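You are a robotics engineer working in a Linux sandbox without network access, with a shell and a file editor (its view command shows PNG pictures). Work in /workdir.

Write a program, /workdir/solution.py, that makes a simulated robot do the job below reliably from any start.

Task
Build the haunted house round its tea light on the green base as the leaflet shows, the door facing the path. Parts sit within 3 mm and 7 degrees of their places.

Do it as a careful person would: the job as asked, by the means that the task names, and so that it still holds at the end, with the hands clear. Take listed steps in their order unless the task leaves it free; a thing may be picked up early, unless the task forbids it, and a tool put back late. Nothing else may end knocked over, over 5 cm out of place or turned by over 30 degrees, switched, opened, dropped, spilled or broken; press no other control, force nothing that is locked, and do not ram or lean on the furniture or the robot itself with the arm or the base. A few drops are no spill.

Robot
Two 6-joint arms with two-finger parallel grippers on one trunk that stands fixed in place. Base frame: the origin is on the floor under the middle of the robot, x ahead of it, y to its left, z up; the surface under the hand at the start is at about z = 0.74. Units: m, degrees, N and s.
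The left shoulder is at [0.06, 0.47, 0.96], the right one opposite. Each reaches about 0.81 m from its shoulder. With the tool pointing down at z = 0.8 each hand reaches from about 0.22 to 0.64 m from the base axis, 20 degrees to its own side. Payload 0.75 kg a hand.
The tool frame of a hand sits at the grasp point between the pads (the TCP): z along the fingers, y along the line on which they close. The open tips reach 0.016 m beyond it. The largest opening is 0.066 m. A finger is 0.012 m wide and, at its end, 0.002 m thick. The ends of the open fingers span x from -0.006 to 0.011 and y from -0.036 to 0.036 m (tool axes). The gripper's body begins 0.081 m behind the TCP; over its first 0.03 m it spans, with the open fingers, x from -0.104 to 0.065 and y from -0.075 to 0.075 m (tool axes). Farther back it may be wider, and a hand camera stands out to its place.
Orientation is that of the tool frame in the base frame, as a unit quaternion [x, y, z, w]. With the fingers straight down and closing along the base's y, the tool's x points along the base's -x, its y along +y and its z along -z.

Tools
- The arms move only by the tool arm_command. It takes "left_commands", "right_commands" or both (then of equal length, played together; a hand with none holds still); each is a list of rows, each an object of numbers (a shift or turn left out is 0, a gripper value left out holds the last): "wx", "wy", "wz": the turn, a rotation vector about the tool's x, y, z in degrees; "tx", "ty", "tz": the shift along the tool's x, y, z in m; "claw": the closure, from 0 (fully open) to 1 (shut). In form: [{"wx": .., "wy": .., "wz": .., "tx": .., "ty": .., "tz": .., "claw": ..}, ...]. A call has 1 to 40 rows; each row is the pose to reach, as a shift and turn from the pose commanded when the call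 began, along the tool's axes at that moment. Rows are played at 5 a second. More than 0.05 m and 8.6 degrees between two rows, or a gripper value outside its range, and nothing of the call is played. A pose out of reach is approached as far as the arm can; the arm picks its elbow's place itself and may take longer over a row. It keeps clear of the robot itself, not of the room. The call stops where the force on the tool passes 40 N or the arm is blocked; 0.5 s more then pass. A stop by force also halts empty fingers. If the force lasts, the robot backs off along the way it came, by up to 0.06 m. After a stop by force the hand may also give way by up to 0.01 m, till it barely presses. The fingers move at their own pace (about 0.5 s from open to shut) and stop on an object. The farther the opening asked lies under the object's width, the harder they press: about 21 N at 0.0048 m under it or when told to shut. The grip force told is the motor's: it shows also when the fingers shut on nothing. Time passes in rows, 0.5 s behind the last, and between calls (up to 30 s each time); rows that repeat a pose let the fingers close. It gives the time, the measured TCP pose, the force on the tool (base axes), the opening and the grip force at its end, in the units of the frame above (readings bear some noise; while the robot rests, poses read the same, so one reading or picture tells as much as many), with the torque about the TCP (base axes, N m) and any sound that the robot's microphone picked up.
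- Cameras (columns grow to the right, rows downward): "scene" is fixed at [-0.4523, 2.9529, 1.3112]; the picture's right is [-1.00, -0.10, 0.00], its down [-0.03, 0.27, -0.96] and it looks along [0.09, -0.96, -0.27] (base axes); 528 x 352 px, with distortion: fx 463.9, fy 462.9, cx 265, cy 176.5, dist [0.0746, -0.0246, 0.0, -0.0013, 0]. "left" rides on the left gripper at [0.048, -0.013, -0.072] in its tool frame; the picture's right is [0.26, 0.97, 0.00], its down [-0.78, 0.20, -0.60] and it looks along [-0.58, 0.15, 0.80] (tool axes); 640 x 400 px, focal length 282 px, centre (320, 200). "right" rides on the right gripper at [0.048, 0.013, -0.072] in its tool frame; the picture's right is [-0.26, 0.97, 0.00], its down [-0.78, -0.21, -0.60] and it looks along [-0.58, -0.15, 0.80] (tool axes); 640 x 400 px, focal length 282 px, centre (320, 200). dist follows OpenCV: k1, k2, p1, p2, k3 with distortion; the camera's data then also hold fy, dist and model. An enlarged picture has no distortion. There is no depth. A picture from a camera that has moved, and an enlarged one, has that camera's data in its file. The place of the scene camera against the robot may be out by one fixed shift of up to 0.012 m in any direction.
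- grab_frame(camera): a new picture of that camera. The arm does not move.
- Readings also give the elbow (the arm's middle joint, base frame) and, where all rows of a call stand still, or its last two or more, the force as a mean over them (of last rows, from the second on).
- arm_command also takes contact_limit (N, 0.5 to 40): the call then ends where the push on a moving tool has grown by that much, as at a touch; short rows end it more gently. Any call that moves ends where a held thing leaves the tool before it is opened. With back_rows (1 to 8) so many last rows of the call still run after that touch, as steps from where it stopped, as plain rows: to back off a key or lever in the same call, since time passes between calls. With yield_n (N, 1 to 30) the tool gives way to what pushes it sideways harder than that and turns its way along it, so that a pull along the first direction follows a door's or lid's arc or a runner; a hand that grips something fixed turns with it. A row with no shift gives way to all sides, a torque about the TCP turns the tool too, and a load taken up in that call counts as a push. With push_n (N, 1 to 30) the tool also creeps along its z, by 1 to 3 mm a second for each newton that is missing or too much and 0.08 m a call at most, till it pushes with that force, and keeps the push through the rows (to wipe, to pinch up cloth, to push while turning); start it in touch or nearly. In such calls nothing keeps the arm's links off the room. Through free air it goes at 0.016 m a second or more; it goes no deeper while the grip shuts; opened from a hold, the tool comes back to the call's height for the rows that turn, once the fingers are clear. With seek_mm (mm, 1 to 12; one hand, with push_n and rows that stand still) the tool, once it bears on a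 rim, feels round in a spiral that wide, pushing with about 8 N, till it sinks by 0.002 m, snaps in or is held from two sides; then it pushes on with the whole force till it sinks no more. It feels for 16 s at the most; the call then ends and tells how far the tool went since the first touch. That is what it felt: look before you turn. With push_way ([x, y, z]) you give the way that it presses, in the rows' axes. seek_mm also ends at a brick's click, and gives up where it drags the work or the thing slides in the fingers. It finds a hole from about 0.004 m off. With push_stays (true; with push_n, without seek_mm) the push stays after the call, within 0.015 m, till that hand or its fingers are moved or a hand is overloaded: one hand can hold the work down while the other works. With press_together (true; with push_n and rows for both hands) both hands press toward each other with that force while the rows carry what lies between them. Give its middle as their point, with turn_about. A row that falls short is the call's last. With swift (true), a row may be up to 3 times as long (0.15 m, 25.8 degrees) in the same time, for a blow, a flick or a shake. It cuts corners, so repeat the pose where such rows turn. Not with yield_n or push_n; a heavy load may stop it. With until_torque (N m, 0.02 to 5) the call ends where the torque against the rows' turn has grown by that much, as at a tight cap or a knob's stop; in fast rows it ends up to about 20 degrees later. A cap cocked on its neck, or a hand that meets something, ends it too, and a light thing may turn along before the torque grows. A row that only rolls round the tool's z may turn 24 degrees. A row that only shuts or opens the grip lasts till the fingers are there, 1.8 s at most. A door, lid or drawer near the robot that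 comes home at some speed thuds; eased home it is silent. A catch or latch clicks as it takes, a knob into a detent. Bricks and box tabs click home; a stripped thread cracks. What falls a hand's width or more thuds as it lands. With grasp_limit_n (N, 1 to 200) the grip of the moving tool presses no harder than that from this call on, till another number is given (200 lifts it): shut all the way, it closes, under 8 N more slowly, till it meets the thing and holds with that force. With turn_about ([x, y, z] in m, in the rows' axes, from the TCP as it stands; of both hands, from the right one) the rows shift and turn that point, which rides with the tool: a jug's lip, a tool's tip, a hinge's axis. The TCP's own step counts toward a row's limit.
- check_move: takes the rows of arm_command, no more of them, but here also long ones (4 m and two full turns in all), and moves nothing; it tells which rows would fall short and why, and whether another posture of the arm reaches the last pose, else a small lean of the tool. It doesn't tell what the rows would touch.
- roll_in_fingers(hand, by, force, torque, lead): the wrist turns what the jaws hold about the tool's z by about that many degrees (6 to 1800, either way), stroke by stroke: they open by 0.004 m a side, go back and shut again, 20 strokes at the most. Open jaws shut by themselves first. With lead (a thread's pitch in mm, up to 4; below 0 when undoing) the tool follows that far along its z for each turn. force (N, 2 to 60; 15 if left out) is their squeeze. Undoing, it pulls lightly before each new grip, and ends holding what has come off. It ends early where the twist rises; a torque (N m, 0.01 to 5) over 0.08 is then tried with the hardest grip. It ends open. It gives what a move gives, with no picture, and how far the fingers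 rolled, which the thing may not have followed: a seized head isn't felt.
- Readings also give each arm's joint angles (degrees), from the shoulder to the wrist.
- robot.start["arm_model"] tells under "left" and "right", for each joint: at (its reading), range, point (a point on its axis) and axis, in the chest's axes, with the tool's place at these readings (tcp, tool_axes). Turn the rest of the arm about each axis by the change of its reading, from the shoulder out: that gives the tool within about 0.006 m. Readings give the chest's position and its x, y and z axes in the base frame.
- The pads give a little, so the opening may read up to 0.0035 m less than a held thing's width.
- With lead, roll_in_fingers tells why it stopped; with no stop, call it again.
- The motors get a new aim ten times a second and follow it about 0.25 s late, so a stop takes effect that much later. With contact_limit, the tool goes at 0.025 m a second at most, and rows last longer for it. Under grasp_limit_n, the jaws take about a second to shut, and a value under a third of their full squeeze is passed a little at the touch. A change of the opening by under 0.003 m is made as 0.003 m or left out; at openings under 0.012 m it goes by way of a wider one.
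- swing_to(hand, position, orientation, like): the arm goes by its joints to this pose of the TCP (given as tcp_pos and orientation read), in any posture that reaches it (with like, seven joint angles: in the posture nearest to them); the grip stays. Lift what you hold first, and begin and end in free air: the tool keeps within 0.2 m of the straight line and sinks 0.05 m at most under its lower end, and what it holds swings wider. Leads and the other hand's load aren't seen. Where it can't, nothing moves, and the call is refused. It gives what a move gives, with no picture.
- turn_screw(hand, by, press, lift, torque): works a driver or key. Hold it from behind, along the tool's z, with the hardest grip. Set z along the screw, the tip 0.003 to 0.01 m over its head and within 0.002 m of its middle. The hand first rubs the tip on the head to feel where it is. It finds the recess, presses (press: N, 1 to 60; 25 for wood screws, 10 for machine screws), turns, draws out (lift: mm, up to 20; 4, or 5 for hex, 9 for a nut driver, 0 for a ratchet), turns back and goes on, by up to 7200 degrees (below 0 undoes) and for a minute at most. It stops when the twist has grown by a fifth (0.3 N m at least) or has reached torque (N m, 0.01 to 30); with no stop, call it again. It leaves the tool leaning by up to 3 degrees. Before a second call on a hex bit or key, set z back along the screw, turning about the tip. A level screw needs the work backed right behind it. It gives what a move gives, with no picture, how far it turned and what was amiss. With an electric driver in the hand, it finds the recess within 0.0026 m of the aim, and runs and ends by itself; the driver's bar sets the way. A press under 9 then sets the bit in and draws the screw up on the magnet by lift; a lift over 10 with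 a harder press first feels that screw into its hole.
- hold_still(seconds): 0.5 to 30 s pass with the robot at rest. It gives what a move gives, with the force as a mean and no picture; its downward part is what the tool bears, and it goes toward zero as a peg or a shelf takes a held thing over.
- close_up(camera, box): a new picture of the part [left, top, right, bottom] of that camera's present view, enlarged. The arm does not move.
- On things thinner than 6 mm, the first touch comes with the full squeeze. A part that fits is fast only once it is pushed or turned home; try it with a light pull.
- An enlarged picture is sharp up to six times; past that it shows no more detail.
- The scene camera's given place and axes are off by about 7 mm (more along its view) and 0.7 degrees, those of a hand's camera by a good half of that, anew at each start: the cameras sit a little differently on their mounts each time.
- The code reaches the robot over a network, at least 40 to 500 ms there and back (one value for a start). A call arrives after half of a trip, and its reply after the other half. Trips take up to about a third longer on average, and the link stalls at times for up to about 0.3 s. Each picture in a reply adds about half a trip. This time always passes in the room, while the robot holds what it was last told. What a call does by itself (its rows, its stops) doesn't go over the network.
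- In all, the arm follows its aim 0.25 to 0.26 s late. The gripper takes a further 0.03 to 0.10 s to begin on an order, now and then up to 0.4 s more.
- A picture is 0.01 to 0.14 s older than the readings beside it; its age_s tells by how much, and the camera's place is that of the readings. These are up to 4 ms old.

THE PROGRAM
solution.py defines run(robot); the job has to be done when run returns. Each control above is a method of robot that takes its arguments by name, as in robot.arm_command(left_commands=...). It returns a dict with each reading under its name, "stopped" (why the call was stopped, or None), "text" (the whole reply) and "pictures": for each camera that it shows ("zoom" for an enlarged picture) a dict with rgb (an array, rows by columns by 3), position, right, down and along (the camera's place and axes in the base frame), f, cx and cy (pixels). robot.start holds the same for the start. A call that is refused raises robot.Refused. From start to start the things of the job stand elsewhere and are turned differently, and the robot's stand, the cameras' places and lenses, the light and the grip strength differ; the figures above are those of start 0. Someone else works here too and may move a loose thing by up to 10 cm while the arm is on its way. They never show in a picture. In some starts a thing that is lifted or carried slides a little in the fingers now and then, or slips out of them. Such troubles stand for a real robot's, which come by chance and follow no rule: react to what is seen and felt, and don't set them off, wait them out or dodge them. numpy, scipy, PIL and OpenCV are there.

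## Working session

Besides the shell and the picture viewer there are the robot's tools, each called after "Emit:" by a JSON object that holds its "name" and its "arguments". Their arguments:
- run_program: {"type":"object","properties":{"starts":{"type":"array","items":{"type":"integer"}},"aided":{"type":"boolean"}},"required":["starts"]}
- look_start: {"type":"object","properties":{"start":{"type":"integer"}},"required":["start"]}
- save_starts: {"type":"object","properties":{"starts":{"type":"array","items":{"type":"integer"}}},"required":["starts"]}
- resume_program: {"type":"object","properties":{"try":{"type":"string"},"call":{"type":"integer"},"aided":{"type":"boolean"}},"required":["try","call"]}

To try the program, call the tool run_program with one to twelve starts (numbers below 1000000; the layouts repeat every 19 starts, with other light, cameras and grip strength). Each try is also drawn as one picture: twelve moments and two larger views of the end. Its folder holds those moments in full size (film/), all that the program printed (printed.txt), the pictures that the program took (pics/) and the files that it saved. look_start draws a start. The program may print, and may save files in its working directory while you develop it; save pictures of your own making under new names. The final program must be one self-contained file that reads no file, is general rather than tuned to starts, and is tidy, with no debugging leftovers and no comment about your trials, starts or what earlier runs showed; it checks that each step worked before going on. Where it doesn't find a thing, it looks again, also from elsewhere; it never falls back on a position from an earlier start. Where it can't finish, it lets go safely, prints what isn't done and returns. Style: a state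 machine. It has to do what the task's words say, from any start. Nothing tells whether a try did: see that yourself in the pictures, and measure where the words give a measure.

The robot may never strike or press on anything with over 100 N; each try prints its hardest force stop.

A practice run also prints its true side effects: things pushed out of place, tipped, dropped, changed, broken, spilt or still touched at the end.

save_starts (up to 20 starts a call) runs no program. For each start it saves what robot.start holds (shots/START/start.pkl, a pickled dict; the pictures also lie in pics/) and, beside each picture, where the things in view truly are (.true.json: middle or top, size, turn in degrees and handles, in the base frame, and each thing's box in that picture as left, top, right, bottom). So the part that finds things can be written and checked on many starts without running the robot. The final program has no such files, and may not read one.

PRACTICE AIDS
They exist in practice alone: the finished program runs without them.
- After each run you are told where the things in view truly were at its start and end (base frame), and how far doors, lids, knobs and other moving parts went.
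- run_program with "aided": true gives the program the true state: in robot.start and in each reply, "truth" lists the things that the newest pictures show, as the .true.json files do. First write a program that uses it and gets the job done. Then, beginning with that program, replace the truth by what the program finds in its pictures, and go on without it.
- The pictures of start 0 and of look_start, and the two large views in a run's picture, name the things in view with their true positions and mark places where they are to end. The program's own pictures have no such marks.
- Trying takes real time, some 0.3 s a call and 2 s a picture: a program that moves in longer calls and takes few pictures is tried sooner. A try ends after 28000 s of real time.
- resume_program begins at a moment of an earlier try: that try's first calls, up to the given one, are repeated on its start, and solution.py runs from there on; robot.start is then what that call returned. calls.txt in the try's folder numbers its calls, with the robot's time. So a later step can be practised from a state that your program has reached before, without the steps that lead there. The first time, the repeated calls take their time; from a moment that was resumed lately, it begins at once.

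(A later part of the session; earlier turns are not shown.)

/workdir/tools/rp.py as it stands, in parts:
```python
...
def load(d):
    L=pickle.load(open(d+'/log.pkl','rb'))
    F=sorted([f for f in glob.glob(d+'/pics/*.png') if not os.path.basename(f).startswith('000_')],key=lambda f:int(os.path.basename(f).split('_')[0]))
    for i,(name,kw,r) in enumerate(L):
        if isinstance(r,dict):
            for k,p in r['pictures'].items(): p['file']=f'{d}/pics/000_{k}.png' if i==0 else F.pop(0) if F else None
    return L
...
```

```bash
cd /workdir/src; cat c_body.py d_kit.py
```

```text
from b_shape import *
#---
# ---------------------------------------------------------------- the robot's geometry

SIDES = ('left', 'right')
OUTWARD = {'left': 1, 'right': -1}
SHOULDER = {side: np.array([0.06, 0.47 * OUTWARD[side], 0.96]) for side in SIDES}
UPPER, UPPER_BEND, FORE, HAND = 0.3059, 11.22 * DEG, 0.3, 0.2
MOUNT = {'left': twist(np.r_[0.0483, -0.0129, -0.07245, np.radians([-31.16, -23.97, 72.44])]),
         'right': twist(np.r_[0.0483, 0.0129, -0.07245, np.radians([-25.67, -33.42, 100.85])])}
FOCAL = 282.0
DOWN = np.diag([-1.0, 1.0, -1.0])
WIDEST = 0.066
PAD = np.array([0.003, 0.0, 0.008])             # where the fingers hold, in the tool's frame
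FINGER = np.array([[16.4, -2, 8.5, 1], [-20, -14, 15.6, 17.6], [-45, -26, 26, 25], [-75, -26, 26, 25]])
JOINT_RANGE = np.radians([[-130, -90, 32, -168, 12, -168], [130, 69.8, 151, 168, 120, 168]])
JOINT_EASE = np.radians([10, 8, 26, 10, 22, 10])


def ease(q):
    """How well an arm works in these postures: 1 at best, below 0 where it doesn't."""
    return np.minimum((np.minimum(q - JOINT_RANGE[0], JOINT_RANGE[1] - q) / JOINT_EASE).min(-1), 1)


def motion(at, points, axes):
    """The twists, in the frame `at`, of unit turns about these axes: one column each."""
    R = at[:3, :3]
    return np.c_[np.cross(axes, at[:3, 3] - points) @ R, axes @ R].T


class Chain:
    """An arm's geometry, with the errors of its joints' zeros, its camera's mount and its shoulder."""

    def __init__(self, side, errors=np.zeros(18)):
        self.zeros = errors[:6]
        self.mount = twist(errors[6:12]) @ MOUNT[side]
        self.root = shift(SHOULDER[side]) @ twist(errors[12:])

    def links(self, q):
        """The tool's frame, and for each joint a point on its axis and the axis' direction."""
        q = np.moveaxis(q + self.zeros, -1, 0)
        turned = self.root[:3, :3] @ rz(q[0])
        fore = turned @ ry(q[1] + q[2])
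        rolled = fore @ rz(q[3])
        R = rolled @ ry(q[4]) @ rz(q[5])
        elbow = self.root[:3, 3] + (turned @ ry(q[1] + UPPER_BEND))[..., 2] * UPPER
        wrist = elbow + fore[..., 2] * FORE
        shoulder = np.broadcast_to(self.root[:3, 3], wrist.shape)
        axes = [turned[..., 2], turned[..., 1], turned[..., 1], fore[..., 2], rolled[..., 1], R[..., 2]]
        return (frame(R, wrist + HAND * R[..., 2]),
                np.stack([shoulder, shoulder, elbow, wrist, wrist, wrist], -2), np.stack(axes, -2))

    def tool(self, q):
        return self.links(q)[0]

    def joints(self, T):
        """Joint angles for tool frames, elbow up; the arm is stretched out where it can't reach."""
        T = inv(self.root) @ T
        w = T[..., :3, 3] - HAND * T[..., :3, 2]
        bend = np.arccos(np.clip(((w * w).sum(-1) - UPPER ** 2 - FORE ** 2) / (2 * UPPER * FORE), -1, 1))
        turn = np.arctan2(w[..., 1], w[..., 0])
        lift = np.arctan2(norm(w[..., :2]), w[..., 2]) - np.arctan2(FORE * np.sin(bend), UPPER + FORE * np.cos(bend))
        M = ry(-lift - bend) @ rz(-turn) @ T[..., :3, :3]
        return np.stack([turn, lift - UPPER_BEND, bend + UPPER_BEND, np.arctan2(M[..., 1, 2], M[..., 0, 2]),
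                         lean_of(M), np.arctan2(M[..., 2, 1], -M[..., 2, 0])], -1) - self.zeros

    def sharpen(self, q, T):
        """The joint angles that agree best with their readings q and with the tool frame read, T."""
        tool, points, axes = self.links(q)
        J, doubt = motion(tool, points, axes), spread(0.13, 0.055)
        return q + J.T @ np.linalg.solve(J @ J.T + doubt / (0.03 * DEG) ** 2, untwist(inv(tool) @ T))

    def body(self, q, balls):
        """Where a hand's balls and those of its forearm are in these postures, and their radii."""
        tool, points, axes = self.links(q)
        back = np.arange(1, 5)[:, None] * 0.06
        fore = points[..., None, 3, :] - back * axes[..., None, 3, :]
        return np.concatenate([apply(tool, balls[:, :3]), fore], -2), np.r_[balls[:, 3], [0.045] * len(back)]

    def looking(self, eye, point, roll=0.0):
        """The postures in which the camera at `eye` has the point in the part of its view that
        the fingers leave free."""
        ahead = unit(point - eye)
        left = unit(np.cross(UP, ahead))
        R = np.stack([left, np.cross(ahead, left), ahead], -1) @ rz(roll) @ rx(-17 * DEG)
        return self.joints(frame(R, eye) @ inv(self.mount))

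    def lookouts(self, point, distances, heights):
        """Postures with ease that look at the point from these distances and heights (degrees)."""
        sideways = np.radians(np.arange(-90, 91, 22.5))
        far, high, bearing, roll = grid(distances, np.radians(heights), sideways, sideways[::2]).T
        home = self.root[:3, 3] - point
        eyes = point + far[:, None] * (rz(np.arctan2(home[1], home[0]) + bearing) @ ry(-high))[..., 0]
        postures = self.looking(eyes, point, roll)
        return postures[(ease(postures) > 0.3) & (np.abs(eyes[:, :2] - [0.32, 0]) < [0.3, 0.62]).all(1)]


def fingertips(openings):
    """The four corners of the fingers' ends at each of these openings, in the tool's frame."""
    corners = level(grid(FINGER[0, 1:3], (-1, 1)), FINGER[0, 0]) * MM
    return corners + np.multiply.outer(openings / 2, np.sign(corners) * [0, 1, 0])


def above(tools, height):
    """The tool frames, each raised as far as needed to keep its fingertips at this height."""
    return raised(tools, np.maximum(height - apply(tools, fingertips(0.0))[..., 2].min(-1), 0))


def backed(tools, distance=0.12):
    """The tool frames, each drawn back along its fingers."""
    return tools @ shift(-distance * UP)


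def drawn(tools, distance):
    """The tool frames, each drawn up as steeply as can be with neither finger nearing the other's place."""
    closing = tools[..., :3, 1]
    return shift(np.multiply.outer(distance, unit(UP - closing * closing[..., 2:]))) @ tools


@functools.lru_cache
def finger_shape(opening):
    """The fingers as they hide things from the cameras."""
    shape = Shape()
    for k in (-1, 1):
        rings = [level(rect(b - a, t, (a + b) / 2, k * (opening / MM + t) / 2), z) for z, a, b, t in FINGER]
        shape.lump(*rings[:2]).lump(*rings[1:])
    return shape


def arm_shape(elbow):
    """A hand without its fingers, and its forearm, in the tool's frame."""
    shape = Shape()
    for outline, front, back in ((rect(50, 156), -72, -120), (rect(182, 66, -17), -68, -128), (rect(90, 90), -120, -240)):
        shape.lump(level(outline, front), level(outline, back))
    cube = grid(*[(-35, 35)] * 3)
    return shape.lump(cube - UP * HAND / MM, cube + elbow / MM)


@functools.lru_cache
def hand_balls(opening):
    """Balls (x, y, z, radius) in the tool's frame that cover a hand with its two cameras."""
    balls = [(0, y, -96, 24) for y in np.linspace(-55, 55, 6)]
    balls += [(x, y, -101, 26) for x in (-35, -60, -82) for y in (-10, 10)]
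    balls += [(56, -14, -84, 19), (56, 14, -84, 19), (30, 0, -96, 22), *[(0, 0, z, 42) for z in (-130, -165, -200)]]
    for z in (16.4, 11, 5, -2, -10, -19, -29, -40, -52, -66):
        a, b, t = (np.interp(-z, -FINGER[:, 0], FINGER[:, k]) for k in (1, 2, 3))
        r = min(t / 2, 6)
        for x, y in grid(np.linspace(a + r / 2, b - r / 2, 3), np.unique([r, t - r])):
            balls += [(x, k * (opening / MM / 2 + y), min(z, 16.4 - r), r) for k in (-1, 1)]
    return np.array(balls) * MM
from c_body import *
#---
# ---------------------------------------------------------------- the kit

def spot(x=0.0, y=0.0, z=0.0, turn=0.0):
    """A frame given in mm and degrees about z."""
    return frame(rz(turn * DEG), np.array([x, y, z]) * MM)


def pinch(width, x=0.0, y=0.0, z=0.0, turn=0.0, cost=0.0, most=180, roll=0.0):
    """A place to hold a thing: the pads meet there along y, turned about z and rolled about x,
    and the hand may come in up to `most` degrees from straight above."""
    frames = [spot(x, y, z, turn) @ frame(rx(roll * DEG) @ ry(a * DEG) @ DOWN @ rz(flip)) @ shift(-PAD)
              for a in range(-most, most + 1, 10) for flip in (0, np.pi)]
    return [(T, width * MM, cost) for T in frames]


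def resting_poses(shape, turns):
    """The ways in which the shape lies on a table, over the origin: upright first, and if it is
    round, on its rim as well."""
    centre, downs = shape.filling(shape.radius / 12).mean(0), [-UP] + [np.eye(3)[0]] * (len(turns) > 4)
    for plane in ConvexHull(shape.corners).equations:
        down, depth = plane[:3], -plane[:3] @ centre - plane[3]
        flat = (shape.corners - centre) @ laid(down).T
        support = cv2.convexHull(flat[flat[:, 2] < 0.4 * MM - depth, :2].astype(np.float32))
        if (cv2.pointPolygonTest(support, (0, 0), True) > 0.09 * depth + 0.5 * MM
                and (turns[:, :3, :3] @ down @ np.transpose(downs)).max() < np.cos(12 * DEG)):
            downs.append(down)
    return [grounded(shape, laid(down)) for down in downs]


def grounded(shape, R):
    """The pose in which the shape, turned by R, stands over the origin and just reaches down to it."""
    pose = frame(R) @ shift(-shape.middle)
    return raised(pose, -apply(pose, shape.corners)[:, 2].min())


def laid(down):
    """A rotation that turns this direction down."""
    return ry(np.arccos(np.clip(-down[2], -1, 1))) @ rz(-np.arctan2(down[1], down[0]) * (abs(down[2]) < 0.999))


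class Kind:
    """What all things of one kind share. Each stands on the origin of its frame, front to -y."""

    def __init__(self, name, shape, colours, turns=1, pinches=(), entry=10):
        self.name, self.shape, self.colours = name, shape, colours
        self.turns = frame(rz(np.arange(turns) * 2 * np.pi / turns))     # leave it the same
        self.entry = entry * MM                 # how far it goes into its seat
        grips = sum(pinches, [])
        self.grips, self.widths, self.costs = (np.array([g[k] for g in grips]) for k in range(3))
        self.rests = resting_poses(shape, self.turns) if grips else [np.eye(4)]
        inner = shape.filling(max(10 * MM, shape.radius / 20))
        outer = np.unique(np.r_[shape.corners, shape.edges[:, :2].mean(1)].round(3), axis=0)
        outer = outer[np.unique(np.floor(outer / (5 * MM)), axis=0, return_index=True)[1]]
        self.balls = np.r_[np.c_[inner, np.full(len(inner), 4 * MM)], np.c_[outer, np.full(len(outer), MM)]]


def peg(w, d, top):
    return [level(rect(w - 2.2, d - 2.2), 0), level(rect(w, d), 2.5), level(rect(w, d), top)]


def plate(w, d, r):
    return Shape().loft(level(rect(w, d, r=r), 0), level(rect(w, d, r=r), 14))


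def base_kind():
    shape = plate(190, 150, 12)
    for x, y in grid((-36, 36), (-16, 56)):
        shape.mark(level(rect(17, 17, x, y), 14))
    shape.mark(level(circle(22.5, 0, 20), 18)).mark(level(circle(19.3, 0, 20), 18))
    shape.lump(level(circle(22.5, 0, 20, 16), 13), level(circle(22.5, 0, 20, 16), 18))
    for x, y in ((0, -30), (3, -45), (-2, -60)):
        shape.mark(level(rect(22, 11, x, y, 3), 14.4))
    shape.mark(level(rect(19, 9, -66, -50), 14)).mark(level(rect(27, 9, 62, -50), 14))
    webs = [(55, 0, y, 90, 0) for y in (-16, 56)] + [(55, x, 20, 0, 0) for x in (-36, 36)]
    webs += [(50.5, x, y, 90, 0.2) for x, y in grid((-69.75, 69.75), (-16, 56))]
    webs += [(10.5, x, 69.75, 0, 0.25) for x in (-36, 36)] + [(20.5, x, -64.75, 0, 0.4) for x in (-66, 62)]
    kind = Kind('base', shape, ['green'], 1, [pinch(w, x, y, 8, turn, cost, 40) for w, x, y, turn, cost in webs])
    kind.grips, kind.rests = above(kind.grips @ shift(-6 * MM * UP), 8.5 * MM), kind.rests[:1]
    return kind


def leaflet_kind():
    sheet = Shape().loft(upright(rect(420, 297, 0, 148.5), 0), upright(rect(420, 297, 0, 148.5), 1))
    prints = [[(-194.5, 214.5), (-163.5, 239), (-107, 217), (-135, 191)], rect(88, 67.5, 150, 43, 5)]
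    for outline in prints + [rect(400, 259.5, 0, 136), rect(200, 259.5, 0, 136), rect(400, 87, 0, 136.5)]:
        sheet.mark(upright(np.array(outline), 0), np.array([0.0, -1, 0]))
    return Kind('leaflet', Shape().join(sheet, frame(rx(-28.5 * DEG), (0, 0, 5 * MM))), ['green', 'cream'])


def post_rack_kind():
    shape = plate(170, 150, 5)
    for x in (10, 55):
        shape.mark(level(rect(13, 13, x, -58), 14))
    return Kind('post holder', shape, ['grey'])


def light_kind():
    shape = Shape()
    shape.loft(*[level(circle(r), z) for r, z in ((17.5, 0), (18.5, 1), (18.5, 16), (17.5, 17))], marked=False)
    flame = ((2.3, 17), (4.3, 22.3), (3.7, 27.9), (0.6, 36))
    shape.loft(*[level(circle(r, n=12), z) for r, z in flame], marked=False)
    pinches = [pinch(37, z=15.5, turn=a, most=60) for a in range(0, 180, 30)]
    pinches += [pinch(37, z=10, turn=a, cost=0.5) for a in (0, 90)]
    return Kind('tea light', shape, ['cream', 'orange'], 12, pinches, 4)


def post_kind():
    shape = Shape().loft(*peg(16, 16, 10), ends=(True, False))
    for w, x, y in [(8, 0, 0)] + [(5.1, x, y) for x, y in grid((-5.45, 5.45), (-5.45, 5.45))]:
        rings = [level(rect(w - less, w - less, x, y), z) for less, z in ((0, 10), (0, 74.1), (2.4, 76))]
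        shape.loft(*rings, ends=(False, True))
    pinches = [pinch(16, z=z, turn=a, cost=cost) for a in (0, 90) for z, cost in ((62, 0), (68, 0.05), (45, 0.2), (25, 0.4), (6, 0.5))]
    return Kind('post', shape, ['dark'], 4, pinches)


def wall_pinches():
    faces = [pinch(5, z=55), pinch(5, z=60, cost=0.1)] + [pinch(5, x, 0, z, cost=0.5) for x, z in grid((-22, 22), (9, 55))]
    edges = [pinch(63, z=z, turn=90, cost=1) for z in (14, 32, 50)]
    return faces + edges + [pinch(64, x, 0, 32, cost=1.5, roll=90) for x in (-20, 20)]


def wall_kind():
    shape = Shape().loft(level(rect(63, 5), 0), level(rect(63, 5), 64))
    for x in (-12, 12):
        shape.mark_faces(arch(19, 16, 50, x), 2.7)
    return Kind('window wall', shape, ['purple', 'orange'], 2, wall_pinches(), 66)


def door_kind():
    doorway = arch(24, 0, 42.2)
    shape = Shape().cutout(np.vstack([doorway, [[-31.5, 0], [-31.5, 64], [31.5, 64], [31.5, 0]]]), 5)
    shape.mark_faces(arch(28, 0, 44.2), 2.7, closed=False)
    jambs = [pinch(19.5, 21.75, 0, z, 90, 0.6) for z in (10, 24)] + [pinch(22, z=53, cost=0.8, roll=90)]
    return Kind('door wall', shape, ['purple', 'orange'], 2, wall_pinches() + jambs, 66)


def storey_kind():
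    skirt, box = rect(100, 100), rect(58, 44)
    shape = Shape().loft(level(skirt, 0), level(skirt, 9), level(box, 19), convex=False)
    shape.lump(level(skirt, 6), level(skirt, 9), level(box, 19))
    for turn in np.radians([0, 90, 180, 270]):
        shape.lump(*[level(rect(100, 5.2, 0, 47.4), z) @ rz(turn) for z in (0, 6)])
    shape.loft(level(box, 19), level(box, 53.7), level(rect(55, 41), 56), ends=(False, True))
    for x in (-16, 0, 16):
        shape.mark_faces(arch(9, 26, 44, x), 22.2)
    shape.mark_faces(arch(9, 26, 44), 29.2, 90 * DEG).mark(level(rect(89.5, 89.5), 0), -UP)
    pinches = [pinch(44, z=44), pinch(58, z=44, turn=90, cost=0.25)]
    pinches += [pinch(5.2, 0, 47.4, -3.4, cost=1), pinch(5.2, 47.4, 0, -3.4, 90, 1)]
    return Kind('upper storey', shape, ['purple', 'dark', 'orange'], 2, pinches, 6)


def roof_kind():
    eaves, ridge = rect(78, 56), rect(78, 20)
    shape = Shape().loft(level(eaves, 0), level(eaves, 9), level(ridge, 26))
    shape.loft(level(ridge, 26), level(ridge, 36), ends=(False, True))
    for w, d, x in ((13, 13, -26), (15, 9, 0), (13, 13, 26)):
        shape.mark(level(rect(w, d, x), 36))
    shape.mark(level(rect(59, 45), 0), -UP)
    pinches = [pinch(20, z=34), pinch(56, z=11, cost=0.3), pinch(36, 33, 0, 18, cost=0.6, roll=90)]
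    pinches += [pinch(20, 26, 0, 34, cost=0.6), pinch(56, 26, 0, 6, cost=0.6)]
    return Kind('roof', shape, ['dark', 'grey'], 2, pinches, 6)


def chimney_kind():
    shape = Shape().loft(*peg(12, 12, 22), ends=(True, False))
    cap = ((13.6, 0.35, 22), (15, 0.7, 22.7), (15, 0.7, 31.3), (13.6, 0.35, 32))
    shape.loft(*[level(rect(w, w, r=r, n=2), z) for w, r, z in cap], marked=False).mark(level(rect(9, 9), 32.1))
    pinches = [pinch(w, z=27, turn=a + b, cost=cost) for w, a, cost in ((15, 0, 0), (21, 45, 0.5)) for b in (0, 90)]
    pinches += [pinch(32, z=16, turn=a, cost=0.5, most=30, roll=90) for a in range(0, 360, 90)]
    pinches += [pinch(12, z=7, turn=a, cost=0.3) for a in (0, 90)]
    return Kind('chimney', shape, ['red'], 4, pinches)


def bat_kind():
    wing = [(4.5, 11), (4.5, 42), (5, 44), (9, 42.6), (13, 48.4), (19, 47.4), (21, 53.4), (26, 58.2),
            (13, 62), (4.9, 54.3), (4.5, 62), (0, 57.3)]
    shape = Shape().loft(*peg(14, 8, 11)).cutout(mirrored(wing), 8)
    for x in (-2.2, 2.2):
        shape.mark_faces(circle(1.3, x, 53.4, 8), 4.2)
    pinches = [pinch(8, z=50), pinch(8, z=12, cost=0.4), pinch(8, -15, 0, 54, cost=0.5), pinch(8, 15, 0, 54, cost=0.5)]
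    pinches += [pinch(width, z=z, turn=90, cost=0.4) for width, z in ((9, 32), (9, 21), (14, 6))]
    return Kind('bat', shape, ['dark'], 1, pinches)


def tree_kind():
    outline = [(9, 11), (4.5, 37), (15.8, 46.6), (15.8, 48.4), (21.8, 57.9), (21.4, 59.7), (18.7, 59.6),
               (12.6, 50), (2.9, 42.7), (5.3, 66), (4.8, 67.8), (1.5, 67.9), (0.8, 65.5), (-1.8, 42.4),
               (-10.1, 50.6), (-11.3, 63.7), (-14.4, 63.4), (-14, 52.5), (-22.2, 54.2), (-22.4, 51.4),
               (-16.4, 49.2), (-4.5, 37), (-9, 11)]
    shape = Shape().loft(*peg(18, 8, 11), ends=(True, False)).cutout(np.array(outline), 8)
    pinches = [pinch(8, z=40), pinch(8, 2, 0, 56, cost=0.1), pinch(8, -14, 0, 54, cost=0.2),
               pinch(8, 15, 0, 52, cost=0.3), pinch(8, z=12, cost=0.4)]
    pinches += [pinch(11.5, z=30, turn=90, cost=0.6), pinch(18, z=6, turn=90, cost=0.4)]
    return Kind('tree', shape, ['brown'], 1, pinches)


def stone_kind():
    shape = Shape().loft(*peg(26, 8, 3), ends=(True, False)).cutout(arch(26, 2.5, 44), 8)
    cross = [(1.3, 19.6), (1.3, 31.6), (6.5, 31.6), (6.5, 34.4), (1.3, 34.4), (1.3, 38.5)]
    shape.mark_faces(mirrored(cross), 4.1)
    pinches = [pinch(8, z=35), pinch(8, z=40, cost=0.1), pinch(26, z=31, turn=90, cost=0.2)]
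    pinches += [pinch(8, z=8, cost=0.4), pinch(26, z=9, turn=90, cost=0.4), pinch(44, z=22, cost=0.8, roll=90)]
    return Kind('gravestone', shape, ['grey'], 1, pinches)


DECK = Kind('deck of the robot', Shape().lump(*[level(rect(440, 1240, -40), z) for z in (775, 834)]), [])
BASE, LEAFLET = base_kind(), leaflet_kind()
POST_RACK, WALL_RACK = post_rack_kind(), Kind('wall holder', plate(82, 130, 5), ['grey'])
LIGHT, POST, WALL, DOOR = light_kind(), post_kind(), wall_kind(), door_kind()
STOREY, ROOF, CHIMNEY = storey_kind(), roof_kind(), chimney_kind()
BAT, TREE, STONE = bat_kind(), tree_kind(), stone_kind()

PLATES = BASE, POST_RACK, WALL_RACK
RACKED = {POST_RACK: [(POST, spot(x, 58, 4)) for x in (-66, -22, 22, 66)]
          + [(TREE, spot(-45, 0, 4)), (BAT, spot(40, 0, 4)), (STONE, spot(-55, -58, 4))],
          WALL_RACK: [(DOOR, spot(0, -48, 4))] + [(WALL, spot(0, y, 4)) for y in (-16, 16, 48)]}

# The leaflet's steps: each part, what it rests on, and where.
STEPS = [[(LIGHT, BASE, spot(0, 20, 14))],
         [(POST, BASE, spot(x, y, 4)) for x, y in grid((-36, 36), (-16, 56))],
         [(WALL, BASE, spot(x, y, 14, a)) for x, y, a in ((-36, 20, 90), (0, 56, 0), (36, 20, 90))],
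         [(DOOR, BASE, spot(0, -16, 14))],
         [(STOREY, BASE, spot(0, 20, 74))],
         [(ROOF, STOREY, spot(0, 0, 50))],
         [(CHIMNEY, ROOF, spot(x, 0, 26)) for x in (-26, 26)],
         [(BAT, ROOF, spot(0, 0, 26))],
         [(TREE, BASE, spot(-66, -50, 4)), (STONE, BASE, spot(62, -50, 4))]]
```

```bash
cd /workdir; ls; ls tries 2>/dev/null | tail -3; cat src/z_record.py; cat tools/rp.py; cat tools/calres.py
```

```text
__pycache__
dev
pics
runs
shots
solution.py
src
src_024
src_025
src_026
src_027
start0
tools
#---
import pickle as _pickle, traceback as _tb, time as _time
_run = run
_T = []
class _Recorder:
    def __init__(self, robot):
        self.robot, self.Refused, self.start = robot, robot.Refused, robot.start
        self.log = [('start', {}, self.strip(robot.start))]
    def strip(self, r):
        r = dict(r); r['pictures'] = {k: {a: b for a, b in p.items() if a != 'rgb'} for k, p in (r.get('pictures') or {}).items()}
        return r
    def __getattr__(self, name):
        def call(**kw):
            try: r = getattr(self.robot, name)(**kw)
            except self.Refused as e:
                self.log.append((name, kw, str(e))); _note('REFUSED ' + str(e)[:200]); raise
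            self.log.append((name, kw, self.strip(r)))
            if r.get('stopped'): _note('STOPPED ' + str(r['stopped'])[:200])
            return r
        return call
def _note(text):
    _T.append(f'{len(_REC.log) - 1:4d} {text}')
def _v(a, k=1000, n=1): return '[' + ' '.join(f'{x * k:.{n}f}' for x in a) + ']'
def _wrap(cls, name, after=None, before=None):
    plain = getattr(cls, name)
    def wrapped(self, *a, **k):
        memo = before(self, *a, **k) if before else None
        out = plain(self, *a, **k)
        if after: after(self, out, memo, *a, **k)
        return out
    setattr(cls, name, wrapped)
def _state(name):
    def before(self):
        m = self.move
        t = next((r['time_s'] for _, _, r in _REC.log[::-1] if isinstance(r, dict) and 'time_s' in r), 0)
        _note(f'== {name} t={t:.0f} cpu={_time.process_time():.0f}' + (f' {m.thing.kind.name} {m.arm.side} cost {m.cost:.2f} tilt {lean_of((m.seat.pose @ m.grip if m.seat else m.pick) @ frame(DOWN)) / DEG:.0f} w {m.width * 1000:.0f}+{(m.opening - m.width) * 1000:.0f} at {_v(m.thing.pose[:3, 3])} {yaw_of(m.thing.pose) / DEG:.0f} to {_v(m.seat.pose[:3, 3]) if m.seat else "hand"}' if name in ('approach', 'offer') else '') + (f' width {m.arm.width * 1000:.1f}' if name in ('carry', 'drag', 'aim') else ''))
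    _wrap(Builder, name, before=before)
for _n in 'survey find_base calibrate search choose approach grasp drag carry offer take_over aim insert release check inspect recover give_up let_go park report'.split(): _state(_n)
def _f(fit): 
    d = untwist(inv(fit.expected) @ fit.pose)
    return f's{fit.share:.2f} n{fit.count} d{_v(d[:3])}{_v(d[3:], 1 / DEG)}'
_FIT = Scout.fit
_wrap(Builder, 'setback', before=lambda s, r, st: _note(f'SETBACK {r}'))
_wrap(Scout, 'fit', lambda s, out, m, things, *a: [_note(f'   fit {t.kind.name}: {_f(f)}') for t, f in zip(things, out)])
_wrap(Scout, 'refit', lambda s, out, m, t, p: _note(f'   refit {t.kind.name} {out} {_v(t.pose[:3, 3])} {yaw_of(t.pose) / DEG:.1f} lean {lean_of(t.pose) / DEG:.1f}'))
_wrap(Scout, 'study', lambda s, out, m, c, p: _note(f'   study {p.side} {out}'))
_wrap(Scout, 'slid', lambda s, out, m, *a: _note(f'   slid {_f(out)}'))
_wrap(Scout, 'gauge', lambda s, out, m, parts, p: _note('   gauge ' + ' '.join(f'{int(a)}{int(c)}' for a, b, c in out)))
_wrap(Scout, 'candidates', lambda s, out, m, t, p: _note(f'   cand {t.kind.name} ' + ' | '.join(f'{_v(f.pose[:3, 3], n=0)} l{lean_of(f.pose) / DEG:.0f} s{f.share:.2f} w{f.worth:.1f} t{f.tint(s.room.whole(t)[1]):.2f}' for f in out[:3])))
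_wrap(Scout, 'confirm', lambda s, out, m, t, p: _note(f'   confirm {t.kind.name} {not t.lost} ' + ('' if t.lost else f'{_v(t.pose[:3, 3])} {yaw_of(t.pose) / DEG:.0f} l{lean_of(t.pose) / DEG:.0f}')))
_wrap(Scout, 'match', lambda s, out, m, p, t, at, rests, w, *a: w == 0.03 and _note(f'      match l{lean_of(out.pose) / DEG:.0f} s{out.share:.2f} n{out.count} w{out.worth:.1f} t{out.tint(s.room.whole(t)[1]):.2f}'))
_STEPS = []
_wrap(Arm, 'slide', lambda s, out, m, tip, goal: _STEPS.append((apply(s.pose, tip), s.borne)))
_wrap(Arm, 'home_in', lambda s, out, m, tip, goal, w: _note(f'   homed {_v(apply(s.pose, tip) - goal, n=2)} in {len(_STEPS)}'), lambda *a: _STEPS.clear())
_wrap(Arm, 'lower', lambda s, out, m, tip, goal, e: _note(f'   lower e{e * 1000:.0f} left {out * 1000:.1f} n{len(_STEPS)} ' + ' '.join(f'{_v(p - goal - e * UP)}{f:.1f}' for p, f in _STEPS)), lambda *a: _STEPS.clear())
_wrap(Planner, 'way', lambda s, out, m, arm, g: not out and _note(f'   no way {arm.side} {_v(arm.q, 1 / DEG, 0)} {_v(g, 1 / DEG, 0)}'))
_wrap(Scout, 'try_seats', lambda s, out, m, t: _note(f'   try_seats {t.kind.name} {not t.lost}'))
_wrap(Planner, 'low_route', lambda s, out, m, *a: not out and _note('   no low route'))
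_tumble = tumble
def tumble(pictures, shape, colours, near):
    fits = _tumble(pictures, shape, colours, near); f = max(fits, key=lambda f: f.worth)
    _note(f'      tumble {_v(f.pose[:3, 3])} l{lean_of(f.pose) / DEG:.0f} s{f.share:.2f} n{f.count} w{f.worth:.1f} t{f.tint(colours):.2f}'); return fits
def _truth(arm):
    b = _B[0]; m = b.move; thing, support = m.thing, m.seat.support
    if not _AIDED or not support or thing.kind in (LIGHT, STOREY, ROOF): return
    things = [thing, support]; points = np.vstack([each.points() for each in things])
    pictures = [b.scout.look(arm), b.scout.look(b.room.other(arm), points, 0.012)]; r = _REC.log[-1][2]
    pad = adjoint(inv(thing.place) @ shift(PAD))
    fits = _FIT(b.scout, things, pictures, [pad @ spread((3, 1, 3), (2, 5, 2)) @ pad.T, level_spread(support.pose, 3, 2, 0.7, 0.4)], 2 * MM)
    seat = fits[1].pose @ m.seat.spot
    _note(f'   probe{_STAGE[0]} belief {_v((thing.pose - m.seat.pose)[:3, 3])} seen {_v((fits[0].pose - seat)[:3, 3])} part {_v((fits[0].pose - thing.pose)[:3, 3])} seat {_v((seat - m.seat.pose)[:3, 3])} rot {_v(untwist(inv(seat) @ fits[0].pose)[3:], 1 / DEG)} s{fits[0].share:.2f} {fits[1].share:.2f}')
    _TR.append(dict(call=len(_REC.log) - 1, truth=r.get('truth'), kind=thing.kind.name, pose=thing.pose, seat=m.seat.pose, base=b.room.base.pose, support=support.pose, seen=[f.pose for f in fits], spot=m.seat.spot, tool=arm.pose, side=arm.side, borne=arm.borne, stage=_STAGE[0], eye=pictures[1].eye))
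_TR, _B, _STAGE, _AIDED = [], [], [0], False
_wrap(Builder, '__init__', lambda s, *a: _B.append(s))
def _st(k, arm): _STAGE[0] = k; _truth(arm)
_wrap(Arm, 'lower', lambda s, out, m, *a: _st(2, s), lambda s, *a: _st(1, s))
_DROPS = 0
def _inject(robot):
    rng = np.random.default_rng(int(abs(robot.start['left_tcp_pos'][0] * 1e4 + robot.start['pictures']['left']['rgb'].mean() * 1e3)))
    kinds = [POST, WALL, DOOR, CHIMNEY, BAT, TREE, STONE]
    due = [kinds[k] for k in rng.permutation(len(kinds))[:_DROPS]]; play = Arm.play
    def dropping(self, aims, opening=None):
        if self.load and self.load.kind in due and len(aims) >= 9 and norm((aims[-1] - aims[0])[:2, 3]) > 0.06:
            due.remove(self.load.kind); k = int(rng.integers(1, min(len(aims), 37) - 2)); part = aims[:k + 3]
            values = (untwist(inv(self.aim) @ part) / np.r_[1, 1, 1, DEG, DEG, DEG]).round(7).tolist()
            rows = [dict(zip(('tx', 'ty', 'tz', 'wx', 'wy', 'wz'), v)) for v in values]
            for row in rows[k:]: row['claw'] = float(np.clip(1 - (self.opening + 0.008) / WIDEST, 0, 1))
            self.note(self.robot.arm_command(**{self.side + '_commands': rows})); self.aim = part[-1]
            at = self.chain.tool(self.plain.joints(part[k])) @ self.load.place
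            _note(f'DROPPED {self.load.kind.name} row {k}/{len(aims)} at {_v(at[:3, 3])}'); print('test drop', self.load.kind.name, _v(at[:3, 3], n=0))
            opening = self.opening; self.note(self.robot.arm_command(**{self.side + '_commands': [{'claw': 1.0}]})); self.swing(self.q)
            raise Trouble('dropped')
        return play(self, aims, opening)
    Arm.play = dropping
def run(robot):
    global _REC, _AIDED
    _AIDED = 'truth' in robot.start
    if _DROPS: _inject(robot)
    _REC = rec = _Recorder(robot)
    try: _run(rec)
    except Exception: print(_tb.format_exc()[-900:]); _note(_tb.format_exc())
    finally:
        if type(robot).__name__ != 'Replay':
            _pickle.dump(rec.log, open('log.pkl', 'wb')); _pickle.dump(_TR, open('truth.pkl', 'wb')); open('trace.txt', 'w').write('\n'.join(_T) + '\n')
"""offline helpers: recorded runs, overlays"""
import sys,pickle,glob,json,os,cv2,re
sys.path.insert(0,'/workdir/src')
import numpy as np
from PIL import Image
np.set_printoptions(precision=2,suppress=True,linewidth=200)
def rundir(n): return glob.glob(f'/workdir/runs/{n:03d}_*')[0] if isinstance(n,int) else n
def runs(k): return sorted(glob.glob(f'/workdir/runs/{k:03d}_*'),key=lambda d:int(d.split('start')[1]))
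def load(d):
    L=pickle.load(open(d+'/log.pkl','rb'))
    F=sorted([f for f in glob.glob(d+'/pics/*.png') if not os.path.basename(f).startswith('000_')],key=lambda f:int(os.path.basename(f).split('_')[0]))
    for i,(name,kw,r) in enumerate(L):
        if isinstance(r,dict):
            for k,p in r['pictures'].items(): p['file']=f'{d}/pics/000_{k}.png' if i==0 else F.pop(0) if F else None
    return L
def withrgb(r):
    r=dict(r); r['pictures']={k:dict(p,rgb=np.array(Image.open(p['file']).convert('RGB'))) for k,p in r['pictures'].items()}; return r
class End(BaseException): pass
class Replay:
    class Refused(Exception): pass
    def __init__(s,d,until=10**9): s.L=load(d); s.start=withrgb(s.L[0][2]); s.i=0; s.until=until
    def __getattr__(s,name):
        def call(**kw):
            s.i+=1
            if s.i>=len(s.L) or s.i>s.until: raise End('end')
            n,k,r=s.L[s.i]
            if n!=name: raise End(f'diverged at {s.i}: {n} vs {name}')
            if isinstance(r,str): raise s.Refused(r)
            return withrgb(r)
        return call
def pictures(d,M,cal=None):
    """all pictures of a run as M.Picture"""
    R=Replay(d); cal=cal or M.Calibration(); arms={s:M.Arm(R,s,cal) for s in M.SIDES}; out=[]
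    for i,(n,kw,r) in enumerate(R.L):
        if not i or isinstance(r,str): continue
        if n in('grab_frame','close_up'):
            a=arms[kw['camera']]; a.opening=a.width
            class One:
                def grab_frame(s,camera): return {'pictures':{camera:list(withrgb(r)['pictures'].values())[0]}}
            a.robot=One(); p=a.picture(); p.call=i; p.zoom=n=='close_up'; out.append(p)
        else:
            for s,a in arms.items():
                if s+'_tcp_pos' in r: a.note(r)
    return out
def sheet(ims,cols,out='/workdir/pics/a.png',sc=1):
    ims=[cv2.resize(i,None,fx=sc,fy=sc,interpolation=cv2.INTER_AREA) if sc!=1 else i for i in ims]
    H=max(i.shape[0] for i in ims);W=max(i.shape[1] for i in ims)
    S=np.zeros((H*((len(ims)+cols-1)//cols),W*cols,3),np.uint8)
    for k,i in enumerate(ims): S[H*(k//cols):H*(k//cols)+i.shape[0],W*(k%cols):W*(k%cols)+i.shape[1]]=i
    if os.path.exists(out): os.remove(out)
    Image.fromarray(S).save(out)
def overlay(P,items,text='',spacing=3,im=None):
    from a_geo import apply
    im=(P.rgb if im is None else im).copy(); cols=[(255,0,255),(0,255,255),(255,255,0),(255,80,0),(0,120,255)]
    for i,(sh,T) in enumerate(items):
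        pts,n,o=P.edge_points(sh,T,spacing)
        for u,v in P.project(apply(T,pts)): im[int(round(v)),int(round(u))]=cols[i%5]
    im=np.ascontiguousarray(im[::-1,::-1]); cv2.putText(im,text,(4,16),0,0.55,(0,255,0),2); return im
def loadpic(f):
    p=json.load(open(f[:-4]+'.json')); p={k:(np.array(v) if isinstance(v,list) else v) for k,v in p.items()}
    p['rgb']=np.array(Image.open(f).convert('RGB')); return p
def pictures0(d,M,cal=None):
    """from the picture files alone (open fingers)"""
    n=int(d.split('start')[1]); st=pickle.load(open(f'/workdir/shots/{n}/start.pkl','rb'))
    class R: start=st
    cal=cal or M.Calibration(); arms={s:M.Arm(R,s,cal) for s in M.SIDES}; out=[]; side='left'
    for f in sorted(glob.glob(d+'/pics/*.png')):
        i,k=os.path.basename(f)[:-4].split('_')
        if i=='000': continue
        if k!='zoom': side=k
        p=loadpic(f); u,_,vt=np.linalg.svd(np.c_[p['right'],p['down'],p['along']])
        q=M.Chain(side).joints(M.frame(u@vt,p['position']-arms[side].skew)@M.inv(M.MOUNT[side]))
        P=M.Picture(p,side,q,cal.chains[side].tool(q),cal.chains[side].mount,M.finger_shape(0.066),arms[side].white); arms[side].white=P.white; P.call=int(i); P.zoom=k=='zoom'; out.append(P)
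    return out
def pics19(n,M):
    cal=M.Calibration(); e,B=pickle.load(open('/workdir/tools/cal19.pkl','rb'))[n]; cal.adopt(e,B,None)
    return pictures0(f'/workdir/runs/019_start{n}',M,cal),cal
def truth(n):
    out=[]
    for f in sorted(glob.glob(f'/workdir/shots/{n%19}/pics/*.true.json')):
        for x in json.load(open(f))['things']:
            if not any(x['name']==y['name'] and x['centre']==y['centre'] for y in out): out.append(x)
    return out
"""calres.py run start: calibration residuals"""
from replay import *
import sys
def calof(run,n):
    d=f'../runs/{run:03d}_start{n}'; S=module(d)
    until=int([l for l in open(d+'/trace.txt') if '== search' in l][0].split()[0])
    S.Builder.search=lambda s:None
    return S,replay(S,d,until)
if __name__=='__main__':
  for n in map(int,sys.argv[2:]):
    S,B=calof(int(sys.argv[1]),n); c=B.calibration; MM,DEG=S.MM,S.DEG
    for side in S.SIDES:
        e=c.errors[c.OWN[side]]; sd=np.sqrt(np.diag(c.cov))[c.OWN[side]]; k=np.r_[[1/DEG]*6,[1e3]*3,[1/DEG]*3,[1e3]*3,[1/DEG]*3]
        print(n,side,e*k); print('    sd',sd*k)
    for side,q,seen,cov in c.views:
        pose,J,used=c.rates(side,q,seen); e=S.untwist(S.inv(c.base)@pose)
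        print(side,(q/DEG).round(),e[:3]*1000,e[3:]/DEG,'chi %.1f'%(e@np.linalg.inv(cov)@e))
```

```bash
cd /workdir/tools; export OMP_NUM_THREADS=1; cat replay.py dry.py; python - <<'E'
import pickle,glob,collections,re
C=collections.Counter()
for d in sorted(glob.glob('/workdir/runs/02[67]_*')):
    try: L=pickle.load(open(d+'/log.pkl','rb'))
    except Exception as e: print(d,e); continue
    for i,(n,k,r) in enumerate(L):
        if isinstance(r,dict) and ('reach' in r.get('text','') or 'short' in r.get('text','')):
            t=[l for l in r['text'].split('\n') if 'reach' in l or 'short' in l]
            print(d[-12:],i,n,len(list(k.values())[0]) if n=='arm_command' else '',t[0][:260])
E
grep -c . /dev/null; for f in /workdir/runs/02[567]_*/trace.txt; do awk -v f=$f '/== aim/{n=0;a=1;next} a&&/== /{if(n>=5)print f,$0,n;a=0} a&&/fit (post|window|door|chim|bat|tree|grave|tea|upper|roof)/{n++}' $f; done | head -30
```

```text
"""replay(d, until) with the run's own solution.py; returns the module"""
from rp import *
import importlib.util
def module(d):
    spec=importlib.util.spec_from_file_location('sol',d+'/solution.py'); S=importlib.util.module_from_spec(spec); sys.modules['sol']=S; spec.loader.exec_module(S); return S
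def replay(S,d,until=10**9):
    R=Replay(d,until); init=S.Builder.__init__
    def keep(s,r): init(s,r); S.B=s
    S.Builder.__init__=keep
    try: S.run(R)
    except End as e: print('replay',e,R.i)
    return S.B
"""the whole state machine on a true room with a perfect arm and no vision: tests ways"""
from sim import *
import j_build as J, f_arm
from j_build import *
def dry(n):
    room=room_of(n)
    class R: start=pickle.load(open(f'/workdir/shots/{n}/start.pkl','rb')); Refused=KeyError
    b=Builder(R); b.room=room; b.planner=Planner(room); b.scout=Scout(room,b.planner); b.calibration.views=[1]; st=dict(calls=0,noway=0,rot=0,mingap=1)
    def travel(s,route,pace=.04,opening=None):
        st['calls']+=1; st['rot']+=np.abs(np.diff(np.r_[[s.q],route],axis=0)).max(1).sum(); s.q=np.array(route[-1])
        P,r=s.chain.body(s.q,s.balls()); st['mingap']=min(st['mingap'],room.gaps(P,r,[room.other(s)],False))
    def grip(s,o): s.width=o or b.move.width; s.opening=s.width
    def to(s,tip,goal,*a): s.q=s.chain.joints(shift(goal-apply(s.pose,tip))@s.pose); return 0
    Arm.travel,Arm.grip,Arm.home_in,Arm.lower,Arm.relax=travel,grip,to,to,lambda s:0
    Scout.look=lambda *a:None; Scout.refit=lambda *a:True; Scout.recheck=lambda *a:True; Scout.gauge=lambda s,parts,p:[(1,0,1)]*len(parts)
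    def sight(s,*a):
        m=b.move
        P=np.r_[m.thing.points()]; st.setdefault('seen',[]).append(room.other(m.arm).view().among(room.solids([m.thing])+[m.arm]).sees(P).mean()); return 1,1
    Scout.sight=sight
    Builder.inspect=lambda s:s.park
    way=Planner.way
    def w(s,a,g):
        o=way(s,a,g); st['noway']+=not o; return o
    b.planner.way=lambda a,g:w(b.planner,a,g)
    low=b.planner.low_route; st['low']=[]
    def lw(a,s,g):
        t=time.time(); r=low(a,s,g); z=apply(a.chain.tool(np.array([s]+(r or [g])))@a.load.place,a.load.shape.corners)[...,2].min(1)-TABLE
        st['low'].append(f"{a.load.kind.name[:4]}:{'' if r else 'NO '}{z.mean()*1000:.0f}/{z.max()*1000:.0f}/{time.time()-t:.1f}s"); return r
    b.planner.low_route=lw
    if os.environ.get('V'):
        ap=b.approach
        def approach():
            m=b.move; print(f' {time.time()-t0:.0f}s',m.thing.kind.name,m.arm.side,'%.2f'%m.cost,'w%.0f'%(m.width*1000),'tilt %.0f>%.0f'%(tilt(m.pick),tilt(m.seat.pose@m.grip) if m.seat else 0),m.thing.pose[:3,3]*1000,'l%.0f'%(lean_of(m.thing.pose)/DEG),'->',m.seat.pose[:3,3]*1000,'l%.0f'%(lean_of(m.seat.pose)/DEG),flush=True); return ap()
        b.approach=approach
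    b.survey=b.choose; t0=time.time(); b.run()
    print(n,'calls',st['calls'],'noway',st['noway'],'rot %.0f'%(st['rot']/DEG),'mingap %.0f'%(st['mingap']*1000),'seen',np.array(st.get('seen',[])).round(1),'%.0fs'%(time.time()-t0),' '.join(st['low']),'site',room.base.pose[:2,3]*1000,flush=True)
for n in map(int,sys.argv[1:]): dry(n)
/026_start87 836 arm_command 15 left hand out of reach, approached as far as the arm can: row 10 (row 10: the arm would meet the robot's body; short by 0.013 m and 0.0 degrees)
027_start105 136 arm_command 1 right hand out of reach, approached as far as the arm can: row 1 (row 1: the arm can't take that pose from this posture; short by 0.0 m and 3.0 degrees)
027_start111 481 arm_command 19 left hand out of reach, approached as far as the arm can: row 18 (row 18: the arm would meet the robot's body; short by 0.005 m and 0.0 degrees)
027_start111 483 arm_command 2 left hand out of reach, approached as far as the arm can: row 1 (row 1: the arm would meet the robot's body; short by 0.005 m and 0.0 degrees)
027_start111 484 arm_command 3 left hand out of reach, approached as far as the arm can: row 1 (row 1: the arm would meet the robot's body; short by 0.004 m and 0.0 degrees)
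027_start111 485 arm_command 3 left hand out of reach, approached as far as the arm can: row 1 (row 1: the arm would meet the robot's body; short by 0.004 m and 0.0 degrees)
0
/workdir/runs/025_start58/trace.txt  479 == insert t=828 cpu=117 6
/workdir/runs/025_start66/trace.txt  332 == insert t=623 cpu=90 6
/workdir/runs/026_start69/trace.txt  845 == insert t=1469 cpu=217 8
/workdir/runs/026_start69/trace.txt  932 == insert t=1570 cpu=225 6
/workdir/runs/026_start73/trace.txt  567 == insert t=884 cpu=121 12
/workdir/runs/026_start74/trace.txt  439 == insert t=786 cpu=125 6
/workdir/runs/027_start104/trace.txt   79 == insert t=238 cpu=72 6
/workdir/runs/027_start104/trace.txt  154 == insert t=376 cpu=88 6
/workdir/runs/027_start104/trace.txt  363 == insert t=670 cpu=131 6
/workdir/runs/027_start108/trace.txt  536 == insert t=981 cpu=121 8
/workdir/runs/027_start111/trace.txt  479 == insert t=862 cpu=112 12
```

```bash
cd /workdir/tools; export OMP_NUM_THREADS=1; cat calls.py; python calls.py ../runs/026_start87 833 839 | cut -c1-330; python calls.py ../runs/027_start111 479 486 | cut -c1-330; python calls.py ../runs/027_start105 133 138 | cut -c1-330; grep -n -B6 -A6 "fell short" ../runs/027_start105/trace.txt | cut -c1-200
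```

```text
from rp import *
d=sys.argv[1]; L=pickle.load(open(d+'/log.pkl','rb'))
for i in range(int(sys.argv[2]),int(sys.argv[3])+1):
    n,k,r=L[i]
    if n in('arm_command','swing_to'):
        s=k.get('hand') or list(k)[0].split('_')[0]; rows=k.get(s+'_commands',[{}]); w=rows[-1]
        print(i,n[:3],s[0],len(rows),' '.join(f'{w.get(a,0)*m:.1f}' for a,m in zip(('tx','ty','tz','wx','wy','wz','claw'),(1e3,1e3,1e3,1,1,1,1))),'| t',r['time_s'],np.array(r[s+'_tcp_pos'])*1000,np.array(r[s+'_joint angles'])[[0,1,3,4,5,6]],'F',np.array(r[s+'_contact_force']),'w',r[s+'_width'],r[s+'_grip_force'],(r['stopped'] or '')[:40], ' '.join(l for l in r['text'].split('\n') if not re.match('(left|right|chest|time)',l))[:int(sys.argv[4]) if len(sys.argv)>4 else 0])
    else: print(i,n,k)
833 arm r 1 -0.2 -3.8 -1.5 0.0 0.0 0.0 0.0 | t 1313.2 [ 330.8 -124.6  945.1] [  27.1   26.8  100.7   67.8   83.5 -157.6] F [-3.7 -1.7  0.9] w 0.0186 0.1  
834 arm r 1 0.0 0.0 0.0 0.0 0.0 0.0 1.0 | t 1314.2 [ 331.1 -124.9  944.6] [  27.1   26.9  100.6   67.6   83.5 -157.6] F [-2.2 -3.6  0.1] w 0.007 25.6  
835 arm l 1 0.0 0.0 0.0 0.0 0.0 0.0 0.7 | t 1315.0 [ 288.2 -110.8  937.4] [  78.7   43.5   94.8 -141.9   62.8  -55.1] F [0.  1.  1.2] w 0.0192 0.1  
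836 arm l 15 18.9 -3.2 -118.7 0.2 0.7 -2.2 0.0 | t 1317.6 [239.2 -60.  932.6] [  84.4   37.8  109.7 -138.4   72.2  -51.6] F [ 4.1 -5.3 -1.4] w 0.0192 0.1  
837 arm l 1 0.0 0.0 0.0 0.0 0.0 0.0 0.0 | t 1318.8 [239.4 -59.5 932.8] [  84.4   37.7  109.7 -138.2   72.3  -51.6] F [ 5.4 -3.4 -1.7] w 0.0659 0.0  
838 arm l 10 38.7 -33.0 55.1 1.1 -0.3 1.4 0.0 | t 1321.5 [272.1 -88.3 982.8] [  80.4   33.9  102.2 -138.7   61.6  -58.6] F [ 0.7 -2.  -3.5] w 0.0659 0.1  
839 swi l 1 0.0 0.0 0.0 0.0 0.0 0.0 0.0 | t 1322.3 [272.1 -88.3 983. ] [  80.4   33.9  102.2 -138.7   61.6  -58.6] F [-0.4 -0.1 -0.5] w 0.0659 0.0  
479 arm r 11 -64.5 103.1 103.2 11.7 -8.1 49.6 0.0 | t 861.5 [ 292.7 -141.3 1075.1] [  44.1  -17.9  120.7   39.9   35.4 -122.6] F [3.1 2.6 0.7] w 0.066 0.1  
480 arm l 40 5.9 -29.2 49.0 15.9 51.6 2.9 0.0 | t 870.2 [329.9 157.4 930.3] [ 77.2  36.2 105.  -78.5  98.1 -44.7] F [ 0.8 -0.4  1.2] w 0.0139 29.1  
481 arm l 19 -8.6 14.3 -25.2 -7.0 20.0 -6.9 0.0 | t 874.4 [312.5 136.5 924. ] [ 79.4  46.5 105.5 -92.7 110.5 -31.6] F [0.5 3.  2.1] w 0.0139 28.9  
482 arm l 2 -3.3 0.0 0.0 0.0 0.0 0.0 0.0 | t 875.5 [312.5 136.3 924. ] [ 79.4  46.5 105.5 -92.7 110.5 -31.6] F [0.2 3.2 2.7] w 0.0139 28.9  
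483 arm l 2 -9.3 -0.1 -3.0 0.0 0.0 0.0 0.0 | t 876.4 [312.5 136.1 924.1] [ 79.4  46.6 105.4 -92.7 110.5 -31.6] F [-0.3  2.6  2.2] w 0.0139 29.1  
484 arm l 3 -9.5 -0.0 -3.7 0.0 0.0 0.0 0.0 | t 877.3 [312.5 136.  924.1] [ 79.4  46.6 105.4 -92.7 110.5 -31.6] F [-0.9  2.3  2.9] w 0.0139 29.4  
485 arm l 3 -10.4 -0.5 -3.6 0.0 0.0 0.0 0.0 | t 878.2 [312.6 136.  924.1] [ 79.4  46.6 105.4 -92.8 110.5 -31.6] F [0.1 1.9 1.4] w 0.0139 29.0  
486 arm l 16 171.3 -2.2 61.6 -0.5 -0.9 -2.2 0.0 | t 882.1 [ 314.1  131.2 1092.1] [  79.4   22.   106.7 -100.9  106.7  -55.8] F [-0.3  0.4 -2.9] w 0.0139 28.9  
133 arm r 1 -1.7 -1.9 1.8 0.0 0.0 0.0 0.0 | t 338.0 [417.8 104.7 813.7] [ 52.4  58.9  48.8  28.9  43.9 132.7] F [6.8 8.8 3.2] w 0.0152 33.0  
134 arm r 2 -3.2 -1.1 2.1 0.0 0.0 0.0 0.0 | t 339.2 [417.4 104.1 813.5] [ 52.4  58.3  50.1  29.5  42.8 132. ] F [6.3 8.3 3.7] w 0.0152 33.5  
135 arm r 2 -19.4 1.2 19.7 0.0 0.0 0.0 0.0 | t 340.4 [418.1 106.6 812.8] [ 52.4  58.   51.8  32.1  40.  129.4] F [ 1.4 -0.5 14.8] w 0.0152 32.9  
136 arm r 1 0.0 0.0 0.0 0.0 0.0 0.0 0.6 | t 342.5 [418.  105.8 812.5] [ 52.3  57.9  51.9  32.   40.2 129.3] F [-0.8 -0.5  0.1] w 0.0272 0.1  
137 arm r 10 65.5 3.0 -70.5 -1.4 3.4 -1.0 0.0 | t 345.2 [414.8 100.1 854.8] [ 52.2  51.4  57.2  33.3  39.6 128.3] F [ 0.8  1.1 -2.1] w 0.0272 0.1  
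138 arm r 1 0.0 0.0 0.0 0.0 0.0 0.0 0.0 | t 346.4 [414.9 100.4 856.9] [ 52.1  51.2  57.2  33.3  39.6 128.2] F [ 2.7  4.  -1.1] w 0.066 0.0  
99- 143    fit post holder: s0.81 n498 d[0.3 -1.4 -0.0][-0.0 0.0 0.2]
100- 143    refit post holder True [566.5 -120.4 740.0] -75.0 lean 0.0
101- 143 == grasp t=360 cpu=85
102- 149    homed [-0.78 -1.04 -1.96] in 2
103- 152    homed [-0.21 0.35 0.40] in 3
104- 153 == carry t=375 cpu=85 width 15.2
105: 156 SETBACK the arm fell short
106- 156 == recover t=388 cpu=86
107- 159 == choose t=392 cpu=86
108- 159 == carry t=392 cpu=86 width 15.2
109- 161 == aim t=403 cpu=86 width 15.2
110- 163    fit post: s0.87 n226 d[1.1 1.5 0.0][1.4 -1.0 0.4]
111- 163    fit base: s0.93 n748 d[-0.2 -0.2 0.2][-0.0 0.0 0.1]
```

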